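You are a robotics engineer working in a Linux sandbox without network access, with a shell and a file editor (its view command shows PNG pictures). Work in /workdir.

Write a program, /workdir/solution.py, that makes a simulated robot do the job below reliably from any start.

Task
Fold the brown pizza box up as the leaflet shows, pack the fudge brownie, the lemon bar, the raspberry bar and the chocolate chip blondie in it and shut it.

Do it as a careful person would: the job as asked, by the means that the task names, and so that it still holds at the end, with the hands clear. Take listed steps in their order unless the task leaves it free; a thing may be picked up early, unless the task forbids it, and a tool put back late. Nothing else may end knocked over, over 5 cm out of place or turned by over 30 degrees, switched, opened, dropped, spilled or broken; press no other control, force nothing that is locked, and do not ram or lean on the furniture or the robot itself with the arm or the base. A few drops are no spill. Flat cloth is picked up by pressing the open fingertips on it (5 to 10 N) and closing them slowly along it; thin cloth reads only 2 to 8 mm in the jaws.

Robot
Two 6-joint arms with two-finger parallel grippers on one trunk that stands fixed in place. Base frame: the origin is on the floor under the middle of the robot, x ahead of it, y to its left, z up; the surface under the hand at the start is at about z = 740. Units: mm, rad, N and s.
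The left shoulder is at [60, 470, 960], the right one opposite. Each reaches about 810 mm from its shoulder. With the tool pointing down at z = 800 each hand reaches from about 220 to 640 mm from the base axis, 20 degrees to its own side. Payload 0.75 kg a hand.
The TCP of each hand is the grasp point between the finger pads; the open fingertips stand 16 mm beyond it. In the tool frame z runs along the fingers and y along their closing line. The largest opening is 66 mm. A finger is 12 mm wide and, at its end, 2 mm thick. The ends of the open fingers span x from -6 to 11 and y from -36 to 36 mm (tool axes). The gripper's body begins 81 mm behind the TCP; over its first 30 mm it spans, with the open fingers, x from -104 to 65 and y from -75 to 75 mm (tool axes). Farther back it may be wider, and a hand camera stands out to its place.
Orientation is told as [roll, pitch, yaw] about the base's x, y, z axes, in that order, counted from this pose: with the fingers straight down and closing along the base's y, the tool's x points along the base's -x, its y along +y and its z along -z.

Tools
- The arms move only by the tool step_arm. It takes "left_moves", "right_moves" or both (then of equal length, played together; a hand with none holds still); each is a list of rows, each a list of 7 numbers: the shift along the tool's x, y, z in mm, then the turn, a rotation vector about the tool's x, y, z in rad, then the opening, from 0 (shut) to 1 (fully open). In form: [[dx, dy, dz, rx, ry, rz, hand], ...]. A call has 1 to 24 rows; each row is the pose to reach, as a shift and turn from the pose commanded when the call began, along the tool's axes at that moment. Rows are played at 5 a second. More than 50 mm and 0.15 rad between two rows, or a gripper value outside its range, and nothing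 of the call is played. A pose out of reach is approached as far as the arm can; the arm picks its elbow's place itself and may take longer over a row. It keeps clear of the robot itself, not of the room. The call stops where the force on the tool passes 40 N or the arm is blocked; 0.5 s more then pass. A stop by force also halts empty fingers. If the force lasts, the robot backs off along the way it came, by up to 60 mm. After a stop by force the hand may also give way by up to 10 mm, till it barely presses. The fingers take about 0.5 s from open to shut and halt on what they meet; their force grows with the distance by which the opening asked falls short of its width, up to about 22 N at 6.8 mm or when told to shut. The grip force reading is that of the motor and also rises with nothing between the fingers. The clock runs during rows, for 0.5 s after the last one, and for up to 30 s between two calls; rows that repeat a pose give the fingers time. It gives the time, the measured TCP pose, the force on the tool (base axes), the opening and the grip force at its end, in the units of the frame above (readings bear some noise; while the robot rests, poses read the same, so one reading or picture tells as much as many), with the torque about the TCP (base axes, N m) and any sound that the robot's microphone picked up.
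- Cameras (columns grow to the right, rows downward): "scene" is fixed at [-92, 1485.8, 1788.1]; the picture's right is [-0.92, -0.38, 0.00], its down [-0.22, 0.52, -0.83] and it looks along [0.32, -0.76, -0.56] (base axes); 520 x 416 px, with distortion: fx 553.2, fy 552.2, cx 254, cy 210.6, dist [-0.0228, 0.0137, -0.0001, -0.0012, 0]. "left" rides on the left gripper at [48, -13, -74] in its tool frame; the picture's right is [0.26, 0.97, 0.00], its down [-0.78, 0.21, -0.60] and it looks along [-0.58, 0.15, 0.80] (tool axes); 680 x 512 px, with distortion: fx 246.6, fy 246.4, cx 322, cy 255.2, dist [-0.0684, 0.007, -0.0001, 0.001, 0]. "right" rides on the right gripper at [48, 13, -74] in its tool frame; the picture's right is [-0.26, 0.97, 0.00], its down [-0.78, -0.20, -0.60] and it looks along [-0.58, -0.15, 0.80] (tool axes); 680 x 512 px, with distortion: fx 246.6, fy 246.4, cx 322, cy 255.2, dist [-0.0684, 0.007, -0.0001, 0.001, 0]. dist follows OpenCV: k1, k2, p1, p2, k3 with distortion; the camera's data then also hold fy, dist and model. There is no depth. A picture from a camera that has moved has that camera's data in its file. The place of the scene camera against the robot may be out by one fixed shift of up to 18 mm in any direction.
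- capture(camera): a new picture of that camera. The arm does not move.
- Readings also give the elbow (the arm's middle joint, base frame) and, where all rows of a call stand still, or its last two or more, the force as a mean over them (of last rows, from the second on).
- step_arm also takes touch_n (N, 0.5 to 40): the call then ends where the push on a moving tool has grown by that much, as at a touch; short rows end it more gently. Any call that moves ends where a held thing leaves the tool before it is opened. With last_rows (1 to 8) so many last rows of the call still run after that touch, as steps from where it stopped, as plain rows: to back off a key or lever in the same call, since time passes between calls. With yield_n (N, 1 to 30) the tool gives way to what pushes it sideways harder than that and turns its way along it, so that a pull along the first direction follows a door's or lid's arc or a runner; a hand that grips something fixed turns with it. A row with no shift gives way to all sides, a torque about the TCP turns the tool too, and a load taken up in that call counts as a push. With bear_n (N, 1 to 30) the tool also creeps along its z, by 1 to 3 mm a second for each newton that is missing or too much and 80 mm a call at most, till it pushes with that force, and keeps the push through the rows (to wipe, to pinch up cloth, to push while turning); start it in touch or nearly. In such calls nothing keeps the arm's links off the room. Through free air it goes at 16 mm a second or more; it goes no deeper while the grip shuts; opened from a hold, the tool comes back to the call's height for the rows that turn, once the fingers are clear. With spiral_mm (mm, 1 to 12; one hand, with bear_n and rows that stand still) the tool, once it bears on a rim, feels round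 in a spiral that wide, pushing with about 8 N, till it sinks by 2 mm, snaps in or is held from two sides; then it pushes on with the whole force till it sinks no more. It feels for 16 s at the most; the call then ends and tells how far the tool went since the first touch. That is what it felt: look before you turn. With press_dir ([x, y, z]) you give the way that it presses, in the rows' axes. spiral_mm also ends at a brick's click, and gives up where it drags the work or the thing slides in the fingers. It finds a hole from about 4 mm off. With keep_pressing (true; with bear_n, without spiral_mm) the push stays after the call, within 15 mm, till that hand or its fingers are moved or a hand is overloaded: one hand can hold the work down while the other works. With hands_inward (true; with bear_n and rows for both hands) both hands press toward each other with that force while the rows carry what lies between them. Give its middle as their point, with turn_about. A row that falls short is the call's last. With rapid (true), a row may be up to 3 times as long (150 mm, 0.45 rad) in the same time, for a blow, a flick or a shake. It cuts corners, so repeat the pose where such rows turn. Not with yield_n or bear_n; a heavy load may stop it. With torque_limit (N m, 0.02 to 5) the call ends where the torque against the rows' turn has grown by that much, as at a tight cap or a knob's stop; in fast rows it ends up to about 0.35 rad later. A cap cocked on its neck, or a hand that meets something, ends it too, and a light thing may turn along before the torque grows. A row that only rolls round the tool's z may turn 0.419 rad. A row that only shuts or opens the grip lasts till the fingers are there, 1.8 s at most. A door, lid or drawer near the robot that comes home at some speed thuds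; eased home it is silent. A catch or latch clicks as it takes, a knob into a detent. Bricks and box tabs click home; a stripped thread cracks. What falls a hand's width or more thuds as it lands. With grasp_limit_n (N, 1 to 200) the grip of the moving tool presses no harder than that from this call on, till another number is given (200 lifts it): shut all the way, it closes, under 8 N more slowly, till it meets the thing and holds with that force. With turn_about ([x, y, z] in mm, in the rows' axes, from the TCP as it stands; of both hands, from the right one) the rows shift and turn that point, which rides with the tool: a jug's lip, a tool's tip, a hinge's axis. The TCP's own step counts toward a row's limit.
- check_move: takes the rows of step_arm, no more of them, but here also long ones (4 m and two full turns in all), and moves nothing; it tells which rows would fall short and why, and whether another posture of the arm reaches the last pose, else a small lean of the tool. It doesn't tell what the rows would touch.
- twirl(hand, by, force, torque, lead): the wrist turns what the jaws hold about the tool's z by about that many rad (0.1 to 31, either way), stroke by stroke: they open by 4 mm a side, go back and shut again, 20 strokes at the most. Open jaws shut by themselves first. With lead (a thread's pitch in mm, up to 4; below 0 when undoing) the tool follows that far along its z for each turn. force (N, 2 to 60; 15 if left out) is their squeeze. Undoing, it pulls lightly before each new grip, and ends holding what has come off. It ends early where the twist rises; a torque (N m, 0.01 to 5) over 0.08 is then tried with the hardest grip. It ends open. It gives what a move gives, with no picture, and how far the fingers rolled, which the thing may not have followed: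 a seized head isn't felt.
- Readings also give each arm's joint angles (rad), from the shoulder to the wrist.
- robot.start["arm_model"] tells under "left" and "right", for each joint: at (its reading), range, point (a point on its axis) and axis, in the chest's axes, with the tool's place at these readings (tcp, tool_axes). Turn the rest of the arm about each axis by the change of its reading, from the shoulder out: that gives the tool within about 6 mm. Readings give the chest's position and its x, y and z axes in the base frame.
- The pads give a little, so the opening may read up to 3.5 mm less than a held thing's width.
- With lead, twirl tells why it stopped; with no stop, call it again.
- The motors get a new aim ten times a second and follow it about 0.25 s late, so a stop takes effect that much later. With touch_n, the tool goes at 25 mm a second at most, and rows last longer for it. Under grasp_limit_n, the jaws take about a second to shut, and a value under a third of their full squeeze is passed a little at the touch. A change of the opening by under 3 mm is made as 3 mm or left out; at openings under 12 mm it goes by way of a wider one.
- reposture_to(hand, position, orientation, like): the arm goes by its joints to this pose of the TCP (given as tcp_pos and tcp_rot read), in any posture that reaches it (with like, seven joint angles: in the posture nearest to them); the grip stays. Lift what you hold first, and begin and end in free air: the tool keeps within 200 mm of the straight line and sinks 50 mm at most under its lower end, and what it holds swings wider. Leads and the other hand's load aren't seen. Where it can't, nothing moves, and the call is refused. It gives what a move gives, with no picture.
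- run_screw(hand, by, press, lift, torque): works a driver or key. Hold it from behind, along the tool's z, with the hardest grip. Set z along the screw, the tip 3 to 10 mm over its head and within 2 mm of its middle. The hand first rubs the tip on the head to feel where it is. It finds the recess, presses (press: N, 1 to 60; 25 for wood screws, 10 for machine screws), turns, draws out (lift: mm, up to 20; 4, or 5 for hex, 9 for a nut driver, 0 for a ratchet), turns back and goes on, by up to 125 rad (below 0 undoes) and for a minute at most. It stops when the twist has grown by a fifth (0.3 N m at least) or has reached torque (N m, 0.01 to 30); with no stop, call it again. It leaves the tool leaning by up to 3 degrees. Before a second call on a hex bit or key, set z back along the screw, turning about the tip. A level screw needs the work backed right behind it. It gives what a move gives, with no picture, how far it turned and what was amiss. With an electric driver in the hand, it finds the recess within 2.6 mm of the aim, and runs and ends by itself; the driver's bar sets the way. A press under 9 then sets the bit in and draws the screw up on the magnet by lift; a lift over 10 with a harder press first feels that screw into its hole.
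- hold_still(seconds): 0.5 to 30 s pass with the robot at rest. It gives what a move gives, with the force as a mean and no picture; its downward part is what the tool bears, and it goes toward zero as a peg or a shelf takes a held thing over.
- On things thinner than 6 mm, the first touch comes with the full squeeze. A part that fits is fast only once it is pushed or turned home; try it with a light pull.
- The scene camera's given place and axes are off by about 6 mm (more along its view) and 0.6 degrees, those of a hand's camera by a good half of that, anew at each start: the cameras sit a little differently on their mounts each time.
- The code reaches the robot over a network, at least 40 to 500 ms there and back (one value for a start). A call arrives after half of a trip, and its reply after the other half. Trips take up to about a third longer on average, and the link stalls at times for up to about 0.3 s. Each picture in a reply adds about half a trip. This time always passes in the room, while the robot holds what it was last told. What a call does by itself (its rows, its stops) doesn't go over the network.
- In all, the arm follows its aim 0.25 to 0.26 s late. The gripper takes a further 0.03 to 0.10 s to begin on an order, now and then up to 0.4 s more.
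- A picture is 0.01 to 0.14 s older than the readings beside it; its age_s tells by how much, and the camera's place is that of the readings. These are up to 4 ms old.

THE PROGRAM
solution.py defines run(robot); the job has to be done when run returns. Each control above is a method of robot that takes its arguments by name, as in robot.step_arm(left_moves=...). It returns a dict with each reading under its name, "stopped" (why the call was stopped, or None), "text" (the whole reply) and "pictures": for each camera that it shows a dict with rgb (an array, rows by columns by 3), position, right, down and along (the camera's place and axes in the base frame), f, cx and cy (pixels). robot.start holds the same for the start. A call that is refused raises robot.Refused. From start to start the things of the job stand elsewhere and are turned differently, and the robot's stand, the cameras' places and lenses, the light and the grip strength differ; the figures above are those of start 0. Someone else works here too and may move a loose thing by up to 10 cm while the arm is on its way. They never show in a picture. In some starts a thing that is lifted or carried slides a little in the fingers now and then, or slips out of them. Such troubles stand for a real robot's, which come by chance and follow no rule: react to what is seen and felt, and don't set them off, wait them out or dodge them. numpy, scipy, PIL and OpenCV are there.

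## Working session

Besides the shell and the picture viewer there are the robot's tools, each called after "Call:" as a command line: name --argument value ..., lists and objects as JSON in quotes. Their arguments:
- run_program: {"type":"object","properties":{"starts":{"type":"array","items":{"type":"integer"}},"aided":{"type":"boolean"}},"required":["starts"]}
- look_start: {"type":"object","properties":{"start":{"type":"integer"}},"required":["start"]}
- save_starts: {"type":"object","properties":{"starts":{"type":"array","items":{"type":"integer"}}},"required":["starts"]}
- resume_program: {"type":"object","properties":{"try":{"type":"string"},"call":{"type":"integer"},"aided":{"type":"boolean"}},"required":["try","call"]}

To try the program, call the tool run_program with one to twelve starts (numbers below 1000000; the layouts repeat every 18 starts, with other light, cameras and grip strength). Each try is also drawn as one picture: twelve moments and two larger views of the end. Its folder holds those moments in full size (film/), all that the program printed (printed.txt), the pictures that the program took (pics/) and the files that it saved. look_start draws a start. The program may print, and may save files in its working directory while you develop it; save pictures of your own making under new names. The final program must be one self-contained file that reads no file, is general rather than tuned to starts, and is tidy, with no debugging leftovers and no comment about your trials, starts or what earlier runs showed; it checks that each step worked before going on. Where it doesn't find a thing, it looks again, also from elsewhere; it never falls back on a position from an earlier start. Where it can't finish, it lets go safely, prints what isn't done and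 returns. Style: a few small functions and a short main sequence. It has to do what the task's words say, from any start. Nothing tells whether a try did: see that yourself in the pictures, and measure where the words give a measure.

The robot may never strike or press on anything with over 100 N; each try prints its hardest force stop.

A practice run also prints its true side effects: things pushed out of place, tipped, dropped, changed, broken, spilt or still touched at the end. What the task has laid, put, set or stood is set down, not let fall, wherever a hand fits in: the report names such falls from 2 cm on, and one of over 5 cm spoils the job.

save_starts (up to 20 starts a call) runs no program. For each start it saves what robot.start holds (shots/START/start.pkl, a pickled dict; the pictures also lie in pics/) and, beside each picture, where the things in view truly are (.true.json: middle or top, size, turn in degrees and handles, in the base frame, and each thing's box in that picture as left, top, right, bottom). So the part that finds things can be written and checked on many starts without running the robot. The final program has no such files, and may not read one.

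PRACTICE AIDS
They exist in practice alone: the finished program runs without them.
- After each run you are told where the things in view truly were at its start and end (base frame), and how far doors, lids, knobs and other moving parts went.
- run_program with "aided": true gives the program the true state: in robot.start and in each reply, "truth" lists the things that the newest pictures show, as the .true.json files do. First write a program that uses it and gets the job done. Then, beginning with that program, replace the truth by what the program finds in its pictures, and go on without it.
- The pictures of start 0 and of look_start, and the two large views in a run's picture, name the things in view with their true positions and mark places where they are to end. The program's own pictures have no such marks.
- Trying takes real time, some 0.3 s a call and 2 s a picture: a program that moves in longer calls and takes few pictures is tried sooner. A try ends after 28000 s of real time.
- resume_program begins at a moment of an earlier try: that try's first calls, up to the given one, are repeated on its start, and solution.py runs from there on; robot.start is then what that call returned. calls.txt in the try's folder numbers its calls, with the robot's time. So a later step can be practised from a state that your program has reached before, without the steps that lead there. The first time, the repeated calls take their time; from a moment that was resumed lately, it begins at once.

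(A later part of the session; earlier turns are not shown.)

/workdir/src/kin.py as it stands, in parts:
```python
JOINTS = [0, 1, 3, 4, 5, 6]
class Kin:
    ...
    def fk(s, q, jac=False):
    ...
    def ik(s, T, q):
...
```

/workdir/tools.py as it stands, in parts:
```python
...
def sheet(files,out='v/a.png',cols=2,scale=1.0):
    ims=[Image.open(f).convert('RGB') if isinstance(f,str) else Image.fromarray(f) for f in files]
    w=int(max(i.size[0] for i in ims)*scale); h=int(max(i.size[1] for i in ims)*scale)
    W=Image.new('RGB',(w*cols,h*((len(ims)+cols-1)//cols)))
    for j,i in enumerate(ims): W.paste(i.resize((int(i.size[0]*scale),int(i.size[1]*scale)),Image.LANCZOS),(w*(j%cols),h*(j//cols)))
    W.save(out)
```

View /workdir/v/a.png

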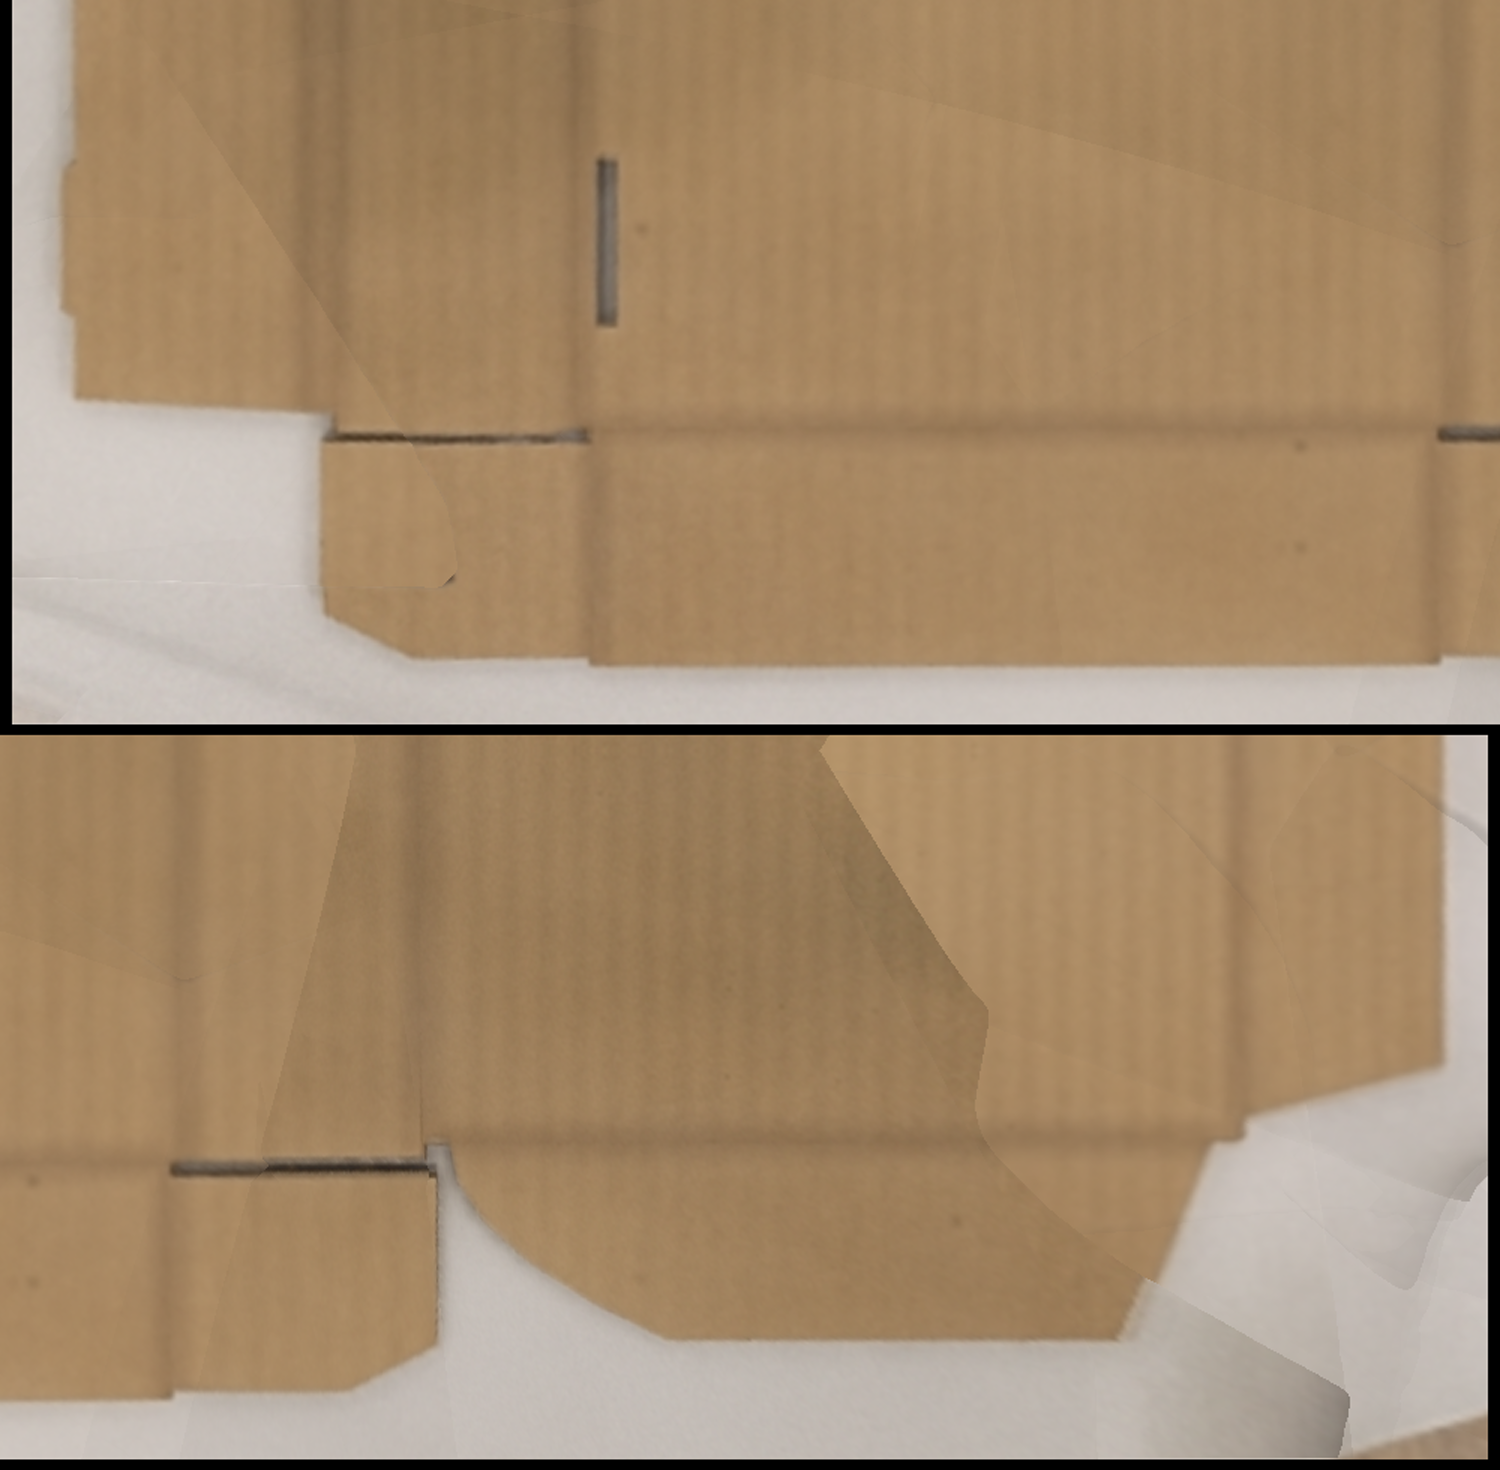

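```bash
cd /workdir
cat > src/base.py <<'EOF'
import numpy as np, pickle, cv2
from scipy.spatial.transform import Rotation as Rot
from numpy.linalg import inv, norm
np.set_printoptions(precision=1,suppress=True,linewidth=220)
R0=np.diag([-1.,1,-1])
TIP=16.0
def rot_of(rpy): return Rot.from_euler('xyz',rpy).as_matrix()@R0
def pose(p=(0,0,0),R=None):
    T=np.eye(4); T[:3,3]=p
    if R is not None: T[:3,:3]=R
    return T
def turn(axis,deg): return Rot.from_rotvec(np.radians(deg)*np.array(axis,float)/norm(axis)).as_matrix()
def about(point,axis,deg):
    R=turn(axis,deg); return pose(np.array(point)-R@point,R)
def axes(z,y):
    z=np.array(z,float); z/=norm(z); y=np.array(y,float); y-=z*(y@z); y/=norm(y); return np.c_[np.cross(y,z),y,z]
def at(p,R,local=(0,0,TIP)): return pose(np.array(p,float)-R@local,R)
def rotvec(R): return Rot.from_matrix(R).as_rotvec()
def between(A,B,t):
    return pose(A[:3,3]+(B[:3,3]-A[:3,3])*t,A[:3,:3]@Rot.from_rotvec(rotvec(A[:3,:3].T@B[:3,:3])*t).as_matrix())
def xf(T,P): return np.asarray(P,float)@T[:3,:3].T+T[:3,3]
X,Y,Z=np.eye(3)
EOF
cat > src/arm0.py <<'EOF'
LOG=[]
class Arm:
    def __init__(s,robot,h,state=None):
        s.r=robot; s.h=h; st=robot.start
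        s.kin=Kin(MODEL[h],np.array([0,0,960.]))
        s.note(st); s.q=s.qr.copy(); s.lean=np.zeros(6); s.g=st[h+'_finger_gap']/66
        s.cmd=pose(s.read[:3,3]+[0,0,3.5],R0)
        if state: s.q,s.lean,s.g,s.cmd=state
    def note(s,r):
        s.read=pose(r[s.h+'_tcp_pos'],rot_of(r[s.h+'_tcp_rot'])); s.qr=s.kin.ik(s.read,np.array(r[s.h+'_joint angles'])[JOINTS])[0]
        s.F=np.array(r[s.h+'_contact_force']); s.gap=r[s.h+'_finger_gap']
    @property
    def T(s): return s.kin.fk(s.q)
    def aim(s,q,lean):
        T=s.kin.fk(q); u=np.hypot(*(T[:2,3]-s.kin.point[1][:2]))/500-1
        band=np.array([3,21+15*u,8.5,4,5.5,4])/1000
        return s.kin.fk(q+lean*band+np.array([0,-0.0155-0.02*u,0,0,0,0]))
    def line(s,T,g=None,v=20,w=0.1,A=None):
        A=s.T if A is None else A
        n=int(max(1,np.ceil(norm(T[:3,3]-A[:3,3])/v),np.ceil(norm(rotvec(A[:3,:3].T@T[:3,:3]))/w)))
        return [(between(A,T,i/n),s.g if g is None else g) for i in range(1,n+1)]
    def aims(s,path):
        out=[]; last=s.cmd
        for T,g in path:
            q,e=s.kin.ik(T,s.q)
            if e>0.5: raise RuntimeError(f'{s.h} unreachable {T[:3,3]} {e} {q}')
            s.lean=np.clip(s.lean+(q-s.q)/0.002,-1,1); s.q=q; C=s.aim(q,s.lean)
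            n=int(max(1,np.ceil(norm(C[:3,3]-last[:3,3])/48),np.ceil(norm(rotvec(last[:3,:3].T@C[:3,:3]))/0.145)))
            out+=[(between(last,C,i/n),g) for i in range(1,n+1)]; last=C; s.g=g
        return out
    def rows(s,aims):
        D=[inv(s.cmd)@C for C,_ in aims]; s.cmd=aims[-1][0]
        return [[*map(float,d[:3,3]),*map(float,rotvec(d[:3,:3])),float(g)] for d,(_,g) in zip(D,aims)]
    def follow(s,path,**k): return play({s:path},**k)
    def go(s,T,g=None,v=20,w=0.1,hold=0,**k):
        p=s.line(T,g,v,w); return s.follow(p+p[-1:]*hold,**k)
    def err(s): return s.read[:3,3]-s.T[:3,3]
def play(paths,**k):
    A={a:a.aims(p) for a,p in paths.items()}; n=max(map(len,A.values()))
    A={a:v+v[-1:]*(n-len(v)) for a,v in A.items()}
    for i in range(0,n,24):
        r=ROBOT.step_arm(**{a.h+'_moves':a.rows(v[i:i+24]) for a,v in A.items()},**k)
        for a in ARMS: a.note(r)
        extra=[l for l in r['text'].split('\n') if not l.startswith(('left_','right_','time_s','chest','left joints','right joints'))]
        if extra: print('   !',extra)
        if r['stopped']:
            for a in A: a.q=a.qr.copy(); a.lean=np.zeros(6); a.cmd=a.read.copy()
            break
    global LAST; LAST=r
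    return r
TRUTH={}
def see(c,quiet=False):
    r=ROBOT.capture(camera=c); truth(r,quiet); return r['pictures'][c]
def truth(r=None,quiet=False):
    r=r or LAST
    for t in r.get('truth',[]): TRUTH[t['name'].replace('brown pizza box','').strip() or 'box']=t
    names=[t['name'].replace('brown pizza box','').strip() for t in r.get('truth',[]) if 'now' in t and abs(t['now'])>0.5]
    b=TRUTH.get('box')
    if b and not quiet: print('  box',b['centre'],b['yaw'],'tilt',b['tilt'],{n:TRUTH[n]['now'] for n in names})
def boxpose():
    b=TRUTH['box']; return pose([*b['centre'][:2],740],turn(Z,b['yaw']))
def setup(robot):
    global ROBOT,ARMS,MODEL,LAST
    ROBOT=robot; LAST=robot.start; MODEL=robot.start['arm_model']; ARMS=[Arm(robot,'left'),Arm(robot,'right')]; truth(); return ARMS
EOF
cat > src/e1.py <<'EOF'
def run(robot):
    L,R=setup(robot); B=boxpose()
    Rv=axes(-Z,-X)
    L.go(B@at([-200,60,30],Rv),g=0); print(L.err(),L.F)
    for z in [20,10,6,3,0,-3,-6,-9,-12,-16,-20,-12,-6,0,3,6,10,30]:
        L.go(B@at([-200,60,z],Rv)); print(z,L.err(),L.F,LAST['left_moment'])
    Rt=turn(Y,-2.5)@Rv
    P=lambda z,a=0: B@at([-84,0,z],turn(Y,a)@Rt,(0,-34,TIP))
    L.go(P(25),g=1); L.go(P(8)); print(L.err(),L.F); see('left')
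    L.go(P(-4),v=5); print(L.err(),L.F); see('left')
    L.go(P(-4),g=0,hold=8,grasp_limit_n=3); print(L.err(),L.F,L.gap); see('left')
    for a in (5,10,15,20,25):
        L.go(P(-4,a),w=0.03); print(a,L.err(),L.F,L.gap); see('left')
    L.go(P(-4,0),w=0.03); print(L.err(),L.F,L.gap); see('left')
    L.go(L.T,g=1,hold=3); truth()
    L.go(P(60)); see('left')
EOF
cat src/base.py src/kin.py src/arm0.py src/e1.py > solution.py
```

```text
(no output)
```

Call:
run_program --starts '[0]' --aided true

```text
start 0: the program ran to its end; ended at 51 s after 41 calls; force stops 0; side effects: none; picture: runs/005_start0/film.png
truly, at the start (base frame, mm): brown pizza box middle [458.0, 199.0, 741.0], turned 17.0 degrees; fudge brownie middle [595.0, -283.0, 754.0], turned 74.0 degrees; brown pizza box inside top [457.0, 201.0, 743.0], turned 17.0 degrees; lemon bar middle [619.0, -213.0, 754.0], turned 72.0 degrees; raspberry bar middle [491.0, -247.0, 754.0], turned 70.0 degrees; chocolate chip blondie middle [515.0, -177.0, 754.0], turned 68.0 degrees; brown pizza box left front ear middle [380.0, 48.0, 741.0], turned to -0.0 degrees (shut 90.0, open 0.0); brown pizza box left side middle [345.0, 165.0, 741.0], turned to 0.0 degrees (shut 90.0, open 0.0); brown pizza box front wall middle [493.0, 81.0, 741.0], turned to -0.0 degrees (shut 90.0, open 0.0); brown pizza box left back ear middle [309.0, 282.0, 741.0], turned to 0.0 degrees (shut 90.0, open 0.0); brown pizza box wall top middle [502.0, 52.0, 741.0], turned to -0.0 degrees (shut 90.0, open 0.0); brown pizza box inner wall middle [510.0, 24.0, 741.0], turned to -0.0 degrees (shut 90.0, open 0.0); air vent middle [360.0, -395.0, 751.0], turned -90.0 degrees; bottle collar middle [450.0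, -395.0, 752.0], turned -90.0 degrees; small baking sheet middle [555.0, -230.0, 746.0], turned 71.0 degrees; brown pizza box back wall middle [422.0, 317.0, 741.0], turned to -0.0 degrees (shut 90.0, open 0.0)
truly, at the end (base frame, mm): brown pizza box middle [458.0, 199.0, 741.0], turned 17.0 degrees; fudge brownie middle [595.0, -283.0, 754.0], turned 74.0 degrees; brown pizza box inside top [457.0, 201.0, 743.0], turned 17.0 degrees; lemon bar middle [619.0, -213.0, 754.0], turned 72.0 degrees; raspberry bar middle [491.0, -247.0, 754.0], turned 70.0 degrees; chocolate chip blondie middle [515.0, -177.0, 754.0], turned 68.0 degrees; brown pizza box left side middle [345.0, 165.0, 741.0], turned to 0.0 degrees (shut 90.0, open 0.0); brown pizza box left back ear middle [309.0, 282.0, 741.0], turned to 0.0 degrees (shut 90.0, open 0.0); brown pizza box left front ear middle [380.0, 48.0, 741.0], turned to -0.0 degrees (shut 90.0, open 0.0); brown pizza box back wall middle [422.0, 317.0, 741.0], turned to -0.0 degrees (shut 90.0, open 0.0); brown pizza box front wall middle [493.0, 81.0, 741.0], turned to -0.0 degrees (shut 90.0, open 0.0); brown pizza box wall top middle [502.0, 52.0, 741.0], turned to -0.0 degrees (shut 90.0, open 0.0); brown pizza box inner wall middle [510.0, 24.0, 741.0], turned to -0.0 degrees (shut 90.0, open 0.0); brown pizza box right side middle [571.0, 233.0, 741.0], turned to 0.0 degrees (shut 90.0, open 0.0); brown pizza box left lid wing middle [284.0, 402.0, 741.0], turned to 0.0 degrees (shut 90.0, open 0.0); brown pizza box right back ear middle [535.0, 350.0, 741.0], turned to 0.0 degrees (shut 90.0, open 0.0)
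truly, parts that move: brown pizza box left front ear turns from 90 (shut) to 0 (open) degrees: -0 at the start, -0 to -0 on the way, -0 at the end; brown pizza box left side turns from 90 (shut) to 0 (open) degrees: 0 at the start, 0 to 0 on the way, 0 at the end; brown pizza box front wall turns from 90 (shut) to 0 (open) degrees: -0 at the start, -0 to -0 on the way, -0 at the end; brown pizza box left back ear turns from 90 (shut) to 0 (open) degrees: 0 at the start, 0 to 0 on the way, 0 at the end; brown pizza box wall top turns from 90 (shut) to 0 (open) degrees: -0 at the start, -0 to -0 on the way, -0 at the end; brown pizza box inner wall turns from 90 (shut) to 0 (open) degrees: -0 at the start, -0 to -0 on the way, -0 at the end; brown pizza box back wall turns from 90 (shut) to 0 (open) degrees: -0 at the start, -0 to -0 on the way, -0 at the end; brown pizza box left lid wing turns from 90 (shut) to 0 (open) degrees: 0 at the start, 0 to 0 on the way, 0 at the end
.3 1.9] [ 0.7 -0.2  0.8] [0.08, -0.01, -0.03]
6 [0.3 2.4 2.3] [-0.1 -0.4  1.3] [0.12, 0.09, -0.01]
   ! ["left hand out of reach, approached as far as the arm can: row 1 (row 1: the arm would meet the robot's body; short by 3.0 mm and 0.0 rad)"]
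3 [0.1 2.6 5.1] [ 0.  -0.9  2.8] [0.07, 0.05, -0.02]
   ! ["left hand out of reach, approached as far as the arm can: row 1 (row 1: the arm would meet the robot's body; short by 3.0 mm and 0.0 rad)"]
0 [0.  2.8 7.9] [ 0.3 -0.1  2.3] [0.09, 0.07, 0.0]
   ! ["left hand out of reach, approached as far as the arm can: row 1 (row 1: the arm would meet the robot's body; short by 3.0 mm and 0.0 rad)"]
-3 [-0.3  3.1 11. ] [ 0.3 -1.2  1.7] [0.06, 0.05, 0.0]
-6 [-0.4  3.4 13.5] [ 0.1 -0.7  2.3] [0.09, 0.05, 0.01]
-9 [-0.4  3.4 16.2] [ 0.9 -0.6  2. ] [0.13, 0.03, 0.0]
-12 [-0.5  3.5 19. ] [ 0.  -1.1  1.3] [0.1, 0.04, -0.01]
   ! ["left hand out of reach, approached as far as the arm can: row 1 (row 1: the arm would meet the robot's body; short by 3.0 mm and 0.0 rad)"]
-16 [-0.5  3.6 22.9] [-0.7  0.5  1.7] [0.1, 0.03, 0.0]
   ! ["left hand out of reach, approached as far as the arm can: row 1 (row 1: the arm would meet the robot's body; short by 4.0 mm and 0.0 rad)"]
-20 [-0.5  3.7 26.8] [-1.   0.2  1.6] [0.07, 0.06, -0.02]
-12 [-1.6  5.7 25.8] [ 1.5 -2.5 -2.2] [-0.07, -0.04, -0.01]
-6 [-2.5  7.2 26.4] [ 1.9 -2.3 -2.8] [-0.12, -0.06, 0.04]
0 [-3.1  8.1 25.9] [ 0.8 -2.2 -1.5] [-0.13, -0.04, 0.01]
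3 [-3.2  8.2 25.5] [ 2.1 -2.7 -3. ] [-0.12, -0.04, 0.04]
6 [-3.4  8.6 25.8] [ 1.3 -2.7 -2.4] [-0.12, -0.03, 0.02]
10 [-4.4 10.  24.3] [ 0.5 -0.5 -2.4] [-0.11, -0.07, 0.0]
30 [-1.8  6.2 24.5] [ 0.3  0.2 -3.3] [-0.08, -0.04, -0.02]
[-1.8  4.7 26.4] [ 0.2 -1.4  1.7]
  box [458.0, 199.0, 741.0] 17.0 tilt 0 {}
[-1.9  6.  25.2] [-0.7  0.   2.3]
  box [458.0, 199.0, 741.0] 17.0 tilt 0 {}
[-1.6  6.1 23.7] [-1.6  1.   0.8] 0.0
  box [458.0, 199.0, 741.0] 17.0 tilt 0 {}
5 [-4.6  7.  24.6] [-2.8  2.3  0. ] 0.0
  box [458.0, 199.0, 741.0] 17.0 tilt 0 {}
10 [-4.1  5.7 24. ] [-2.7  3.1  0.1] 0.0
  box [458.0, 199.0, 741.0] 17.0 tilt 0 {}
15 [-4.1  5.9 24.3] [-3.1  3.3  1.2] 0.0
  box [458.0, 199.0, 741.0] 17.0 tilt 0 {}
20 [-4.   5.4 23.9] [-3.4  2.4  0.7] 0.0
  box [458.0, 199.0, 741.0] 17.0 tilt 0 {}
25 [-3.3  6.3 23.8] [-2.9  2.8  0.7] 0.0
  box [458.0, 199.0, 741.0] 17.0 tilt 0 {}
[-3.2  5.2 24.4] [ 3.4 -3.5 -1.7] 0.0
  box [458.0, 199.0, 741.0] 17.0 tilt 0 {}
  box [458.0, 199.0, 741.0] 17.0 tilt 0 {}
  box [458.0, 199.0, 741.0] 17.0 tilt 0 {}
```

```bash
cd /workdir; cat > last.py <<'EOF'
import sys,glob,os
from tools import *
d=sorted(glob.glob('runs/*'),key=os.path.getmtime)[-1]
a=sys.argv[1:]
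if a and a[0].startswith('runs/'): d=a.pop(0)
print(d)
if not a or a[0]!='q': print(open(d+'/printed.txt').read()[-9000:])
else: a.pop(0)
f=[x for x in sorted(glob.glob(d+'/pics/*.png')) if not os.path.basename(x).startswith('000')]
if a: f=eval('f['+a[0]+']')
print([os.path.basename(x)[:-4] for x in f])
if f: sheet(f,'v/a.png',2 if len(f)<=4 else 3 if len(f)<=9 else 4,1.0 if len(f)<=2 else 0.9 if len(f)<=4 else 0.66 if len(f)<=9 else 0.5)
EOF
python3 last.py
```

```text
runs/005_start0
  box [458.0, 199.0, 741.0] 17.0 tilt 0 {}
[0.3 1.5 2.3] [ 0.9 -0.3  1. ]
20 [0.1 2.4 1.7] [-0.3 -0.6  2. ] [0.1, 0.06, 0.01]
10 [0.2 2.3 1.9] [ 0.7 -0.2  0.8] [0.08, -0.01, -0.03]
6 [0.3 2.4 2.3] [-0.1 -0.4  1.3] [0.12, 0.09, -0.01]
   ! ["left hand out of reach, approached as far as the arm can: row 1 (row 1: the arm would meet the robot's body; short by 3.0 mm and 0.0 rad)"]
3 [0.1 2.6 5.1] [ 0.  -0.9  2.8] [0.07, 0.05, -0.02]
   ! ["left hand out of reach, approached as far as the arm can: row 1 (row 1: the arm would meet the robot's body; short by 3.0 mm and 0.0 rad)"]
0 [0.  2.8 7.9] [ 0.3 -0.1  2.3] [0.09, 0.07, 0.0]
   ! ["left hand out of reach, approached as far as the arm can: row 1 (row 1: the arm would meet the robot's body; short by 3.0 mm and 0.0 rad)"]
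-3 [-0.3  3.1 11. ] [ 0.3 -1.2  1.7] [0.06, 0.05, 0.0]
-6 [-0.4  3.4 13.5] [ 0.1 -0.7  2.3] [0.09, 0.05, 0.01]
-9 [-0.4  3.4 16.2] [ 0.9 -0.6  2. ] [0.13, 0.03, 0.0]
-12 [-0.5  3.5 19. ] [ 0.  -1.1  1.3] [0.1, 0.04, -0.01]
   ! ["left hand out of reach, approached as far as the arm can: row 1 (row 1: the arm would meet the robot's body; short by 3.0 mm and 0.0 rad)"]
-16 [-0.5  3.6 22.9] [-0.7  0.5  1.7] [0.1, 0.03, 0.0]
   ! ["left hand out of reach, approached as far as the arm can: row 1 (row 1: the arm would meet the robot's body; short by 4.0 mm and 0.0 rad)"]
-20 [-0.5  3.7 26.8] [-1.   0.2  1.6] [0.07, 0.06, -0.02]
-12 [-1.6  5.7 25.8] [ 1.5 -2.5 -2.2] [-0.07, -0.04, -0.01]
-6 [-2.5  7.2 26.4] [ 1.9 -2.3 -2.8] [-0.12, -0.06, 0.04]
0 [-3.1  8.1 25.9] [ 0.8 -2.2 -1.5] [-0.13, -0.04, 0.01]
3 [-3.2  8.2 25.5] [ 2.1 -2.7 -3. ] [-0.12, -0.04, 0.04]
6 [-3.4  8.6 25.8] [ 1.3 -2.7 -2.4] [-0.12, -0.03, 0.02]
10 [-4.4 10.  24.3] [ 0.5 -0.5 -2.4] [-0.11, -0.07, 0.0]
30 [-1.8  6.2 24.5] [ 0.3  0.2 -3.3] [-0.08, -0.04, -0.02]
[-1.8  4.7 26.4] [ 0.2 -1.4  1.7]
  box [458.0, 199.0, 741.0] 17.0 tilt 0 {}
[-1.9  6.  25.2] [-0.7  0.   2.3]
  box [458.0, 199.0, 741.0] 17.0 tilt 0 {}
[-1.6  6.1 23.7] [-1.6  1.   0.8] 0.0
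  box [458.0, 199.0, 741.0] 17.0 tilt 0 {}
5 [-4.6  7.  24.6] [-2.8  2.3  0. ] 0.0
  box [458.0, 199.0, 741.0] 17.0 tilt 0 {}
10 [-4.1  5.7 24. ] [-2.7  3.1  0.1] 0.0
  box [458.0, 199.0, 741.0] 17.0 tilt 0 {}
15 [-4.1  5.9 24.3] [-3.1  3.3  1.2] 0.0
  box [458.0, 199.0, 741.0] 17.0 tilt 0 {}
20 [-4.   5.4 23.9] [-3.4  2.4  0.7] 0.0
  box [458.0, 199.0, 741.0] 17.0 tilt 0 {}
25 [-3.3  6.3 23.8] [-2.9  2.8  0.7] 0.0
  box [458.0, 199.0, 741.0] 17.0 tilt 0 {}
[-3.2  5.2 24.4] [ 3.4 -3.5 -1.7] 0.0
  box [458.0, 199.0, 741.0] 17.0 tilt 0 {}
  box [458.0, 199.0, 741.0] 17.0 tilt 0 {}
  box [458.0, 199.0, 741.0] 17.0 tilt 0 {}

['026_left', '028_left', '031_left', '033_left', '035_left', '038_left', '040_left', '042_left', '045_left', '048_left']
```

View /workdir/v/a.png

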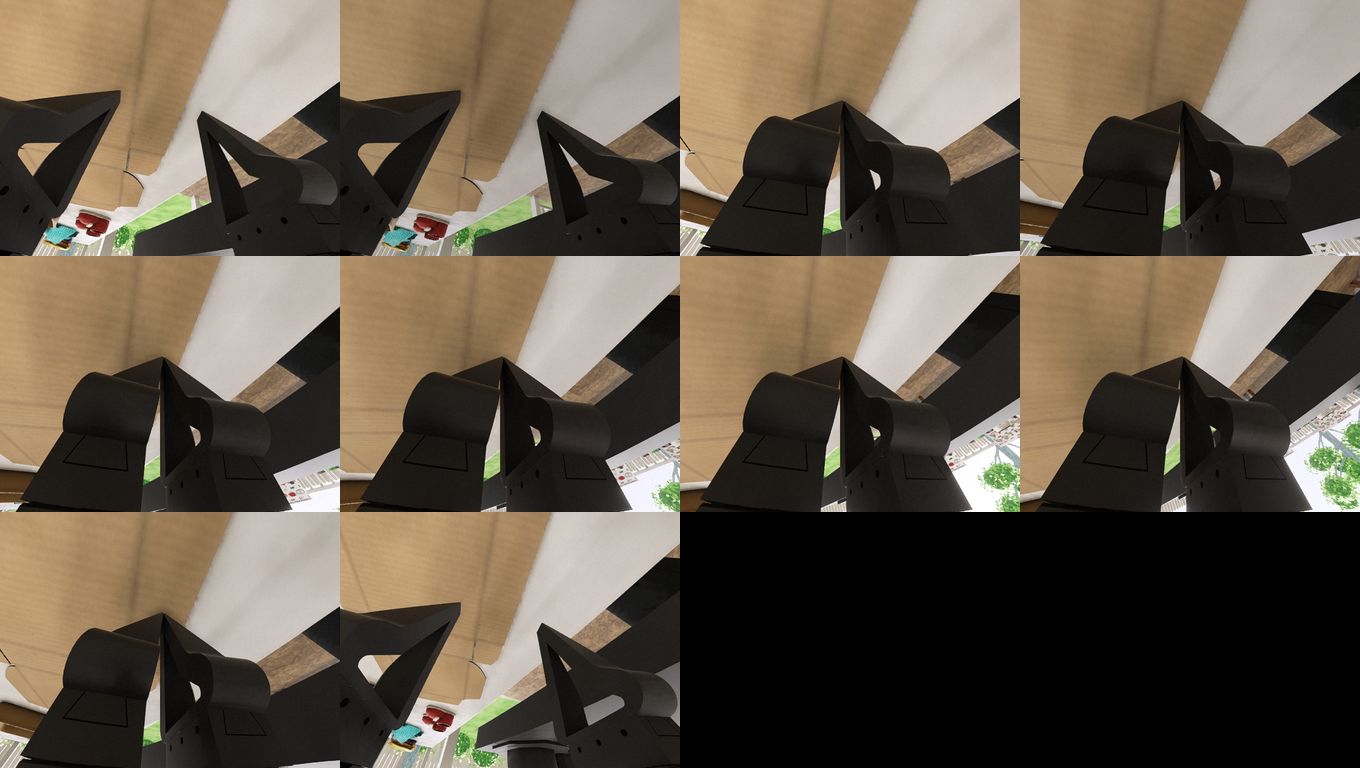

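```bash
cd /workdir; python3 - <<'EOF'
s=open('src/arm0.py').read()
s=s.replace("""        if r['stopped']:
""","""        for a in A:
            if a.h+' hand out of reach' in r['text']: a.cmd=a.aim(a.qr,a.lean); a.q=a.qr.copy()
        if r['stopped']:
""")
open('src/arm0.py','w').write(s)
s=open('src/e1.py').read()
s=s.replace("[-200,60,","[-170,-200,").replace("[20,10,6,3,0,-3,-6,-9,-12,-16,-20,-12,-6,0,3,6,10,30]","[10,3,0,-4,-8,-12,-16,-8,0,4,30]")
open('src/e1.py','w').write(s)
EOF
cat src/base.py src/kin.py src/arm0.py src/e1.py > solution.py
```

```text
(no output)
```

Call:
run_program --starts '[0]' --aided true

```text
start 0: the program ran to its end; ended at 47 s after 34 calls; force stops 0; side effects: none; picture: runs/006_start0/film.png
truly, at the start (base frame, mm): brown pizza box middle [458.0, 199.0, 741.0], turned 17.0 degrees; fudge brownie middle [595.0, -283.0, 754.0], turned 74.0 degrees; brown pizza box inside top [457.0, 201.0, 743.0], turned 17.0 degrees; lemon bar middle [619.0, -213.0, 754.0], turned 72.0 degrees; raspberry bar middle [491.0, -247.0, 754.0], turned 70.0 degrees; chocolate chip blondie middle [515.0, -177.0, 754.0], turned 68.0 degrees; brown pizza box left front ear middle [380.0, 48.0, 741.0], turned to -0.0 degrees (shut 90.0, open 0.0); brown pizza box left side middle [345.0, 165.0, 741.0], turned to 0.0 degrees (shut 90.0, open 0.0); brown pizza box front wall middle [493.0, 81.0, 741.0], turned to -0.0 degrees (shut 90.0, open 0.0); brown pizza box left back ear middle [309.0, 282.0, 741.0], turned to 0.0 degrees (shut 90.0, open 0.0); brown pizza box wall top middle [502.0, 52.0, 741.0], turned to -0.0 degrees (shut 90.0, open 0.0); brown pizza box inner wall middle [510.0, 24.0, 741.0], turned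 to -0.0 degrees (shut 90.0, open 0.0); air vent middle [360.0, -395.0, 751.0], turned -90.0 degrees; bottle collar middle [450.0, -395.0, 752.0], turned -90.0 degrees; small baking sheet middle [555.0, -230.0, 746.0], turned 71.0 degrees; brown pizza box back wall middle [422.0, 317.0, 741.0], turned to -0.0 degrees (shut 90.0, open 0.0)
truly, at the end (base frame, mm): brown pizza box middle [419.0, 177.0, 742.0], turned 14.0 degrees; fudge brownie middle [595.0, -283.0, 754.0], turned 74.0 degrees; brown pizza box inside top [419.0, 179.0, 743.0], turned 14.0 degrees; lemon bar middle [619.0, -213.0, 754.0], turned 72.0 degrees; raspberry bar middle [491.0, -247.0, 754.0], turned 70.0 degrees; chocolate chip blondie middle [515.0, -177.0, 754.0], turned 68.0 degrees; brown pizza box left side middle [305.0, 149.0, 742.0], turned to 0.0 degrees (shut 90.0, open 0.0); brown pizza box left back ear middle [276.0, 268.0, 742.0], turned to 0.1 degrees (shut 90.0, open 0.0); brown pizza box left front ear middle [334.0, 30.0, 742.0], turned to 0.0 degrees (shut 90.0, open 0.0); brown pizza box back wall middle [390.0, 297.0, 742.0], turned to -0.0 degrees (shut 90.0, open 0.0); brown pizza box front wall middle [449.0, 57.0, 742.0], turned to 0.0 degrees (shut 90.0, open 0.0); brown pizza box wall top middle [456.0, 28.0, 742.0], turned to -0.0 degrees (shut 90.0, open 0.0); brown pizza box right side middle [534.0, 205.0, 742.0], turned to -0.0 degrees (shut 90.0, open 0.0); brown pizza box inner wall middle [463.0, 0.0, 742.0], turned to -0.0 degrees (shut 90.0, open 0.0); brown pizza box right back ear middle [505.0, 324.0, 742.0], turned to 0.0 degrees (shut 90.0, open 0.0); brown pizza box right front ear middle [563.0, 86.0, 742.0], turned to 0.0 degrees (shut 90.0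, open 0.0)
truly, parts that move: brown pizza box left front ear turns from 90 (shut) to 0 (open) degrees: -0 at the start, -0 to -0 on the way, 0 at the end; brown pizza box left side turns from 90 (shut) to 0 (open) degrees: 0 at the start, 0 to 0 on the way, 0 at the end; brown pizza box front wall turns from 90 (shut) to 0 (open) degrees: -0 at the start, -0 to -0 on the way, 0 at the end; brown pizza box left back ear turns from 90 (shut) to 0 (open) degrees: 0 at the start, 0 to 0.1 on the way, 0.1 at the end; brown pizza box wall top turns from 90 (shut) to 0 (open) degrees: -0 at the start, -0 to -0 on the way, -0 at the end; brown pizza box inner wall turns from 90 (shut) to 0 (open) degrees: -0 at the start, -0 to -0 on the way, -0 at the end; brown pizza box back wall turns from 90 (shut) to 0 (open) degrees: -0 at the start, -0 to -0 on the way, -0 at the end; brown pizza box right front ear turns from 90 (shut) to 0 (open) degrees: -0 at the start, -0 to -0 on the way, 0 at the end
  box [458.0, 199.0, 741.0] 17.0 tilt 0 {}
[-1.1  3.3 -0.5] [-3.7  7.8  0. ]
10 [-0.   2.3 -0.7] [ 0.4 -1.8  1.5] [0.11, 0.03, 0.0]
3 [-0.5  4.4 -4. ] [-3.7  4.1  0.4] [-0.01, -0.06, -0.03]
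0 [-0.5  4.5 -1.3] [-4.2  9.1  4.7] [-0.01, 0.0, -0.01]
-4 [0.2 3.4 2.7] [-6.6 12.2  9.5] [-0.01, -0.01, -0.02]
-8 [0.9 2.3 6.6] [-7.1 13.1 12.2] [0.02, 0.06, -0.04]
-12 [ 1.3  1.8 10.5] [-8.8 15.7 18.5] [0.19, 0.16, -0.08]
-16 [ 2.3  0.2 14.7] [-10.2  15.8  24.3] [0.27, 0.25, 0.0]
-8 [1.9 0.2 7. ] [ 5.7 -9.5  1.3] [0.02, 0.05, -0.01]
0 [-0.9  3.7 -1. ] [ 0.4 -0.5 -1.5] [-0.1, -0.08, 0.01]
4 [-1.4  5.1 -4.7] [ 1.7 -2.4 -1.4] [-0.07, -0.09, 0.03]
30 [ 0.2  2.  -0.4] [ 0.4 -1.7 -1.9] [-0.05, -0.07, -0.01]
[-2.   2.7  1. ] [ 0.9 -1.1  0.4]
  box [458.0, 199.0, 741.0] 17.0 tilt 0 {}
[-2.3  3.4  6.3] [-6.1  5.7 15.7]
  box [458.0, 199.0, 741.0] 17.0 tilt 0 {}
[-2.7  2.8  6.2] [-6.3  7.5 21.5] 63.9
  box [457.0, 198.0, 741.0] 17.0 tilt 0 {}
5 [2.3 1.3 6. ] [-2.3  4.3  9.1] 52.6
  box [457.0, 195.0, 742.0] 17.0 tilt 0 {}
10 [2.9 0.9 4.4] [-0.9  2.9  5. ] 28.8
  box [449.0, 191.0, 741.0] 16.0 tilt 0 {}
15 [-1.2  1.2  0.2] [-2.5  2.9  0.8] 0.0
  box [443.0, 188.0, 742.0] 15.0 tilt 0 {}
20 [-0.9  0.1  0.4] [-4.   2.4  1.5] 0.0
  box [443.0, 188.0, 742.0] 15.0 tilt 0 {}
25 [-1.2  0.9  0.9] [-3.5  2.9  1.1] 0.0
  box [443.0, 188.0, 742.0] 15.0 tilt 0 {}
[ 1.7 -0.2  7.9] [1.  0.2 7.7] 0.0
  box [444.0, 186.0, 741.0] 15.0 tilt 0 {}
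  box [420.0, 177.0, 742.0] 14.0 tilt 0 {}
  box [419.0, 177.0, 742.0] 14.0 tilt 0 {}
```

```bash
cd /workdir; python3 last.py q
```

```text
runs/006_start0
['018_left', '020_left', '023_left', '025_left', '027_left', '030_left', '032_left', '034_left', '037_left', '040_left']
```

View /workdir/v/a.png

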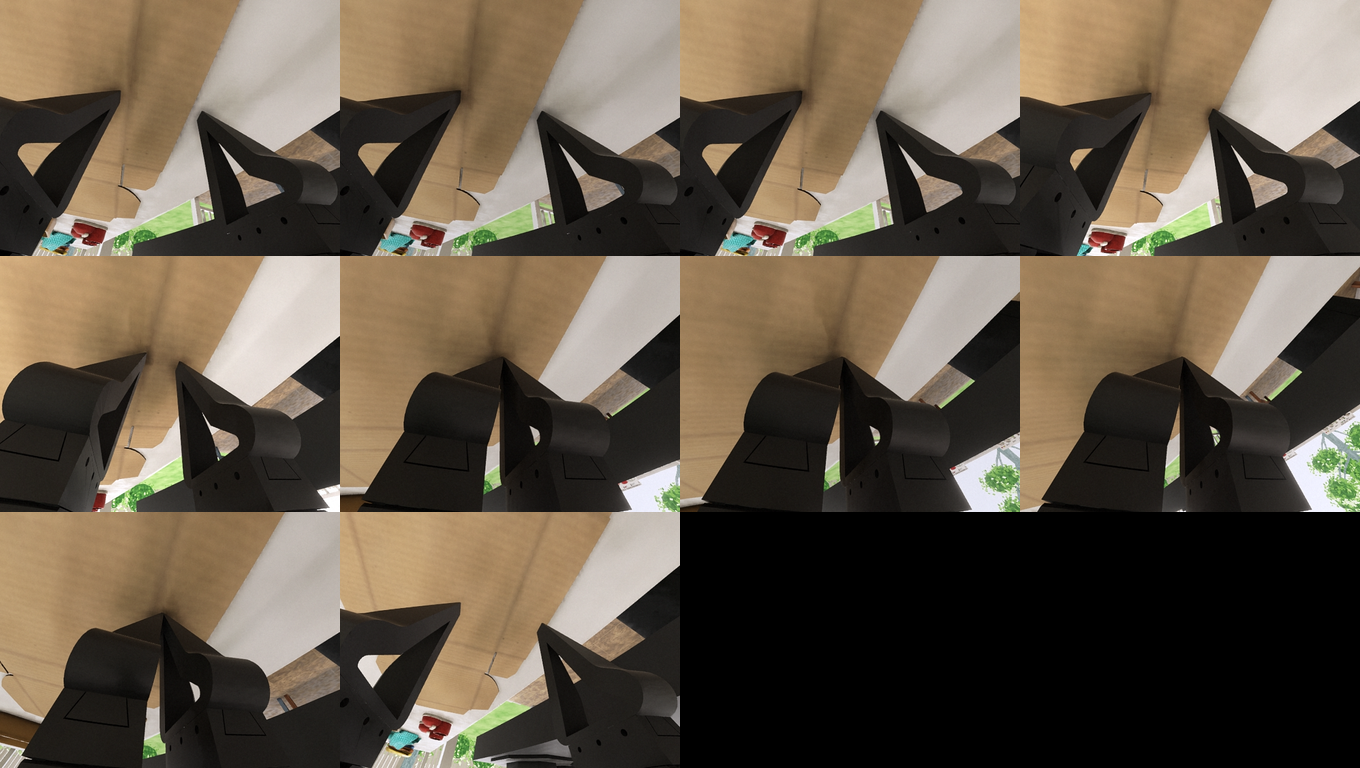

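```bash
cd /workdir; cat > src/e1.py <<'EOF'
def run(robot):
    L,R=setup(robot); B=boxpose()
    Rv=axes(-Z,-X)
    O=lambda x,z,a: B@at([x,-30,z],turn(Y,a)@Rv,(0,33,TIP))
    L.go(O(-155,25,-7),g=1); L.go(O(-155,-4,-7),v=8); print(L.err(),L.F)
    L.go(O(-138,-4,-7),v=4); print(L.err(),L.F); see('left')
    L.go(O(-138,-8,-2.3),w=0.03); print(L.err(),L.F)
    L.go(L.T,g=0,hold=6,grasp_limit_n=8); print(L.err(),L.F,L.gap); see('left')
    T=L.T; c=xf(T,[0,-L.gap/2,TIP])
    for a in (5,10,20,30):
        L.go(about(c,B[:3,1],a)@T,w=0.03); print(a,L.err(),L.F,L.gap); see('left')
    L.go(pose([0,0,14])@L.T,g=1,hold=3); truth()
    L.go(pose([0,0,60])@L.T); see('left')
EOF
cat src/base.py src/kin.py src/arm0.py src/e1.py > solution.py
```

```text
(no output)
```

Call:
run_program --starts '[0]' --aided true

```text
start 0: the program ran to its end; ended at 30 s after 18 calls; force stops 0; side effects: none; picture: runs/007_start0/film.png
truly, at the start (base frame, mm): brown pizza box middle [458.0, 199.0, 741.0], turned 17.0 degrees; fudge brownie middle [595.0, -283.0, 754.0], turned 74.0 degrees; brown pizza box inside top [457.0, 201.0, 743.0], turned 17.0 degrees; lemon bar middle [619.0, -213.0, 754.0], turned 72.0 degrees; raspberry bar middle [491.0, -247.0, 754.0], turned 70.0 degrees; chocolate chip blondie middle [515.0, -177.0, 754.0], turned 68.0 degrees; brown pizza box left front ear middle [380.0, 48.0, 741.0], turned to -0.0 degrees (shut 90.0, open 0.0); brown pizza box left side middle [345.0, 165.0, 741.0], turned to 0.0 degrees (shut 90.0, open 0.0); brown pizza box front wall middle [493.0, 81.0, 741.0], turned to -0.0 degrees (shut 90.0, open 0.0); brown pizza box left back ear middle [309.0, 282.0, 741.0], turned to 0.0 degrees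 (shut 90.0, open 0.0); brown pizza box wall top middle [502.0, 52.0, 741.0], turned to -0.0 degrees (shut 90.0, open 0.0); brown pizza box inner wall middle [510.0, 24.0, 741.0], turned to -0.0 degrees (shut 90.0, open 0.0); air vent middle [360.0, -395.0, 751.0], turned -90.0 degrees; bottle collar middle [450.0, -395.0, 752.0], turned -90.0 degrees; small baking sheet middle [555.0, -230.0, 746.0], turned 71.0 degrees; brown pizza box back wall middle [422.0, 317.0, 741.0], turned to -0.0 degrees (shut 90.0, open 0.0)
truly, at the end (base frame, mm): brown pizza box middle [459.0, 200.0, 742.0], turned 17.0 degrees; fudge brownie middle [595.0, -283.0, 754.0], turned 74.0 degrees; brown pizza box inside top [459.0, 201.0, 743.0], turned 17.0 degrees; lemon bar middle [619.0, -213.0, 754.0], turned 72.0 degrees; raspberry bar middle [491.0, -247.0, 754.0], turned 70.0 degrees; chocolate chip blondie middle [515.0, -177.0, 754.0], turned 68.0 degrees; brown pizza box left side middle [346.0, 165.0, 742.0], turned to 0.0 degrees (shut 90.0, open 0.0); brown pizza box left front ear middle [383.0, 48.0, 742.0], turned to 0.0 degrees (shut 90.0, open 0.0); brown pizza box front wall middle [496.0, 82.0, 742.0], turned to -0.0 degrees (shut 90.0, open 0.0); brown pizza box left back ear middle [311.0, 282.0, 742.0], turned to 0.0 degrees (shut 90.0, open 0.0); brown pizza box wall top middle [504.0, 53.0, 741.0], turned to 0.0 degrees (shut 90.0, open 0.0); brown pizza box back wall middle [423.0, 317.0, 741.0], turned to -0.0 degrees (shut 90.0, open 0.0); brown pizza box inner wall middle [513.0, 25.0, 741.0], turned to 0.0 degrees (shut 90.0, open 0.0); brown pizza box right side middle [572.0, 234.0, 742.0], turned to 0.0 degrees (shut 90.0, open 0.0); brown pizza box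 right front ear middle [608.0, 117.0, 742.0], turned to 0.0 degrees (shut 90.0, open 0.0); brown pizza box right back ear middle [536.0, 351.0, 742.0], turned to 0.0 degrees (shut 90.0, open 0.0)
truly, parts that move: brown pizza box left front ear turns from 90 (shut) to 0 (open) degrees: -0 at the start, -0 to -0 on the way, 0 at the end; brown pizza box left side turns from 90 (shut) to 0 (open) degrees: 0 at the start, 0 to 12.3 on the way, 0 at the end; brown pizza box front wall turns from 90 (shut) to 0 (open) degrees: -0 at the start, -0 to -0 on the way, -0 at the end; brown pizza box left back ear turns from 90 (shut) to 0 (open) degrees: 0 at the start, 0 to 0 on the way, 0 at the end; brown pizza box wall top turns from 90 (shut) to 0 (open) degrees: -0 at the start, -0 to -0 on the way, 0 at the end; brown pizza box inner wall turns from 90 (shut) to 0 (open) degrees: -0 at the start, -0 to -0 on the way, 0 at the end; brown pizza box back wall turns from 90 (shut) to 0 (open) degrees: -0 at the start, -0 to -0 on the way, -0 at the end; brown pizza box right side turns from 90 (shut) to 0 (open) degrees: 0 at the start, 0 to 0 on the way, 0 at the end
  box [458.0, 199.0, 741.0] 17.0 tilt 0 {}
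[-0.2  2.4  3.3] [-1.5  1.4 13.4]
[-7.8 -2.7  3.1] [-9.9  2.5  8.5]
  box [458.0, 199.0, 741.0] 17.0 tilt 0 {}
[-1.6 -3.2  7.5] [-7.6  3.2 11.7]
[ 0.5 -3.8  7.5] [-5.3  2.9 12.9] 65.5
  box [463.0, 199.0, 741.0] 18.0 tilt 0 {}
5 [ 0.5 -4.1  7.7] [-6.   3.5 14.6] 65.3
  box [463.0, 199.0, 741.0] 18.0 tilt 0 {'left side': 6.4}
10 [ 0.7 -4.3  7.7] [-3.9  1.   8.8] 64.9
  box [463.0, 199.0, 741.0] 18.0 tilt 0 {'left side': 12.3}
20 [ 3.  -1.6  5.2] [-0.4  1.4  5. ] 42.7
  box [457.0, 198.0, 741.0] 17.0 tilt 0 {}
30 [-1.4  1.2  0.3] [-3.3  3.3  1.6] 3.2
  box [454.0, 198.0, 742.0] 16.0 tilt 0 {}
  box [459.0, 200.0, 742.0] 17.0 tilt 0 {}
  box [459.0, 200.0, 742.0] 17.0 tilt 0 {}
```

```bash
cd /workdir; python3 last.py q
```

```text
runs/007_start0
['005_left', '009_left', '011_left', '013_left', '016_left', '018_left', '022_left']
```

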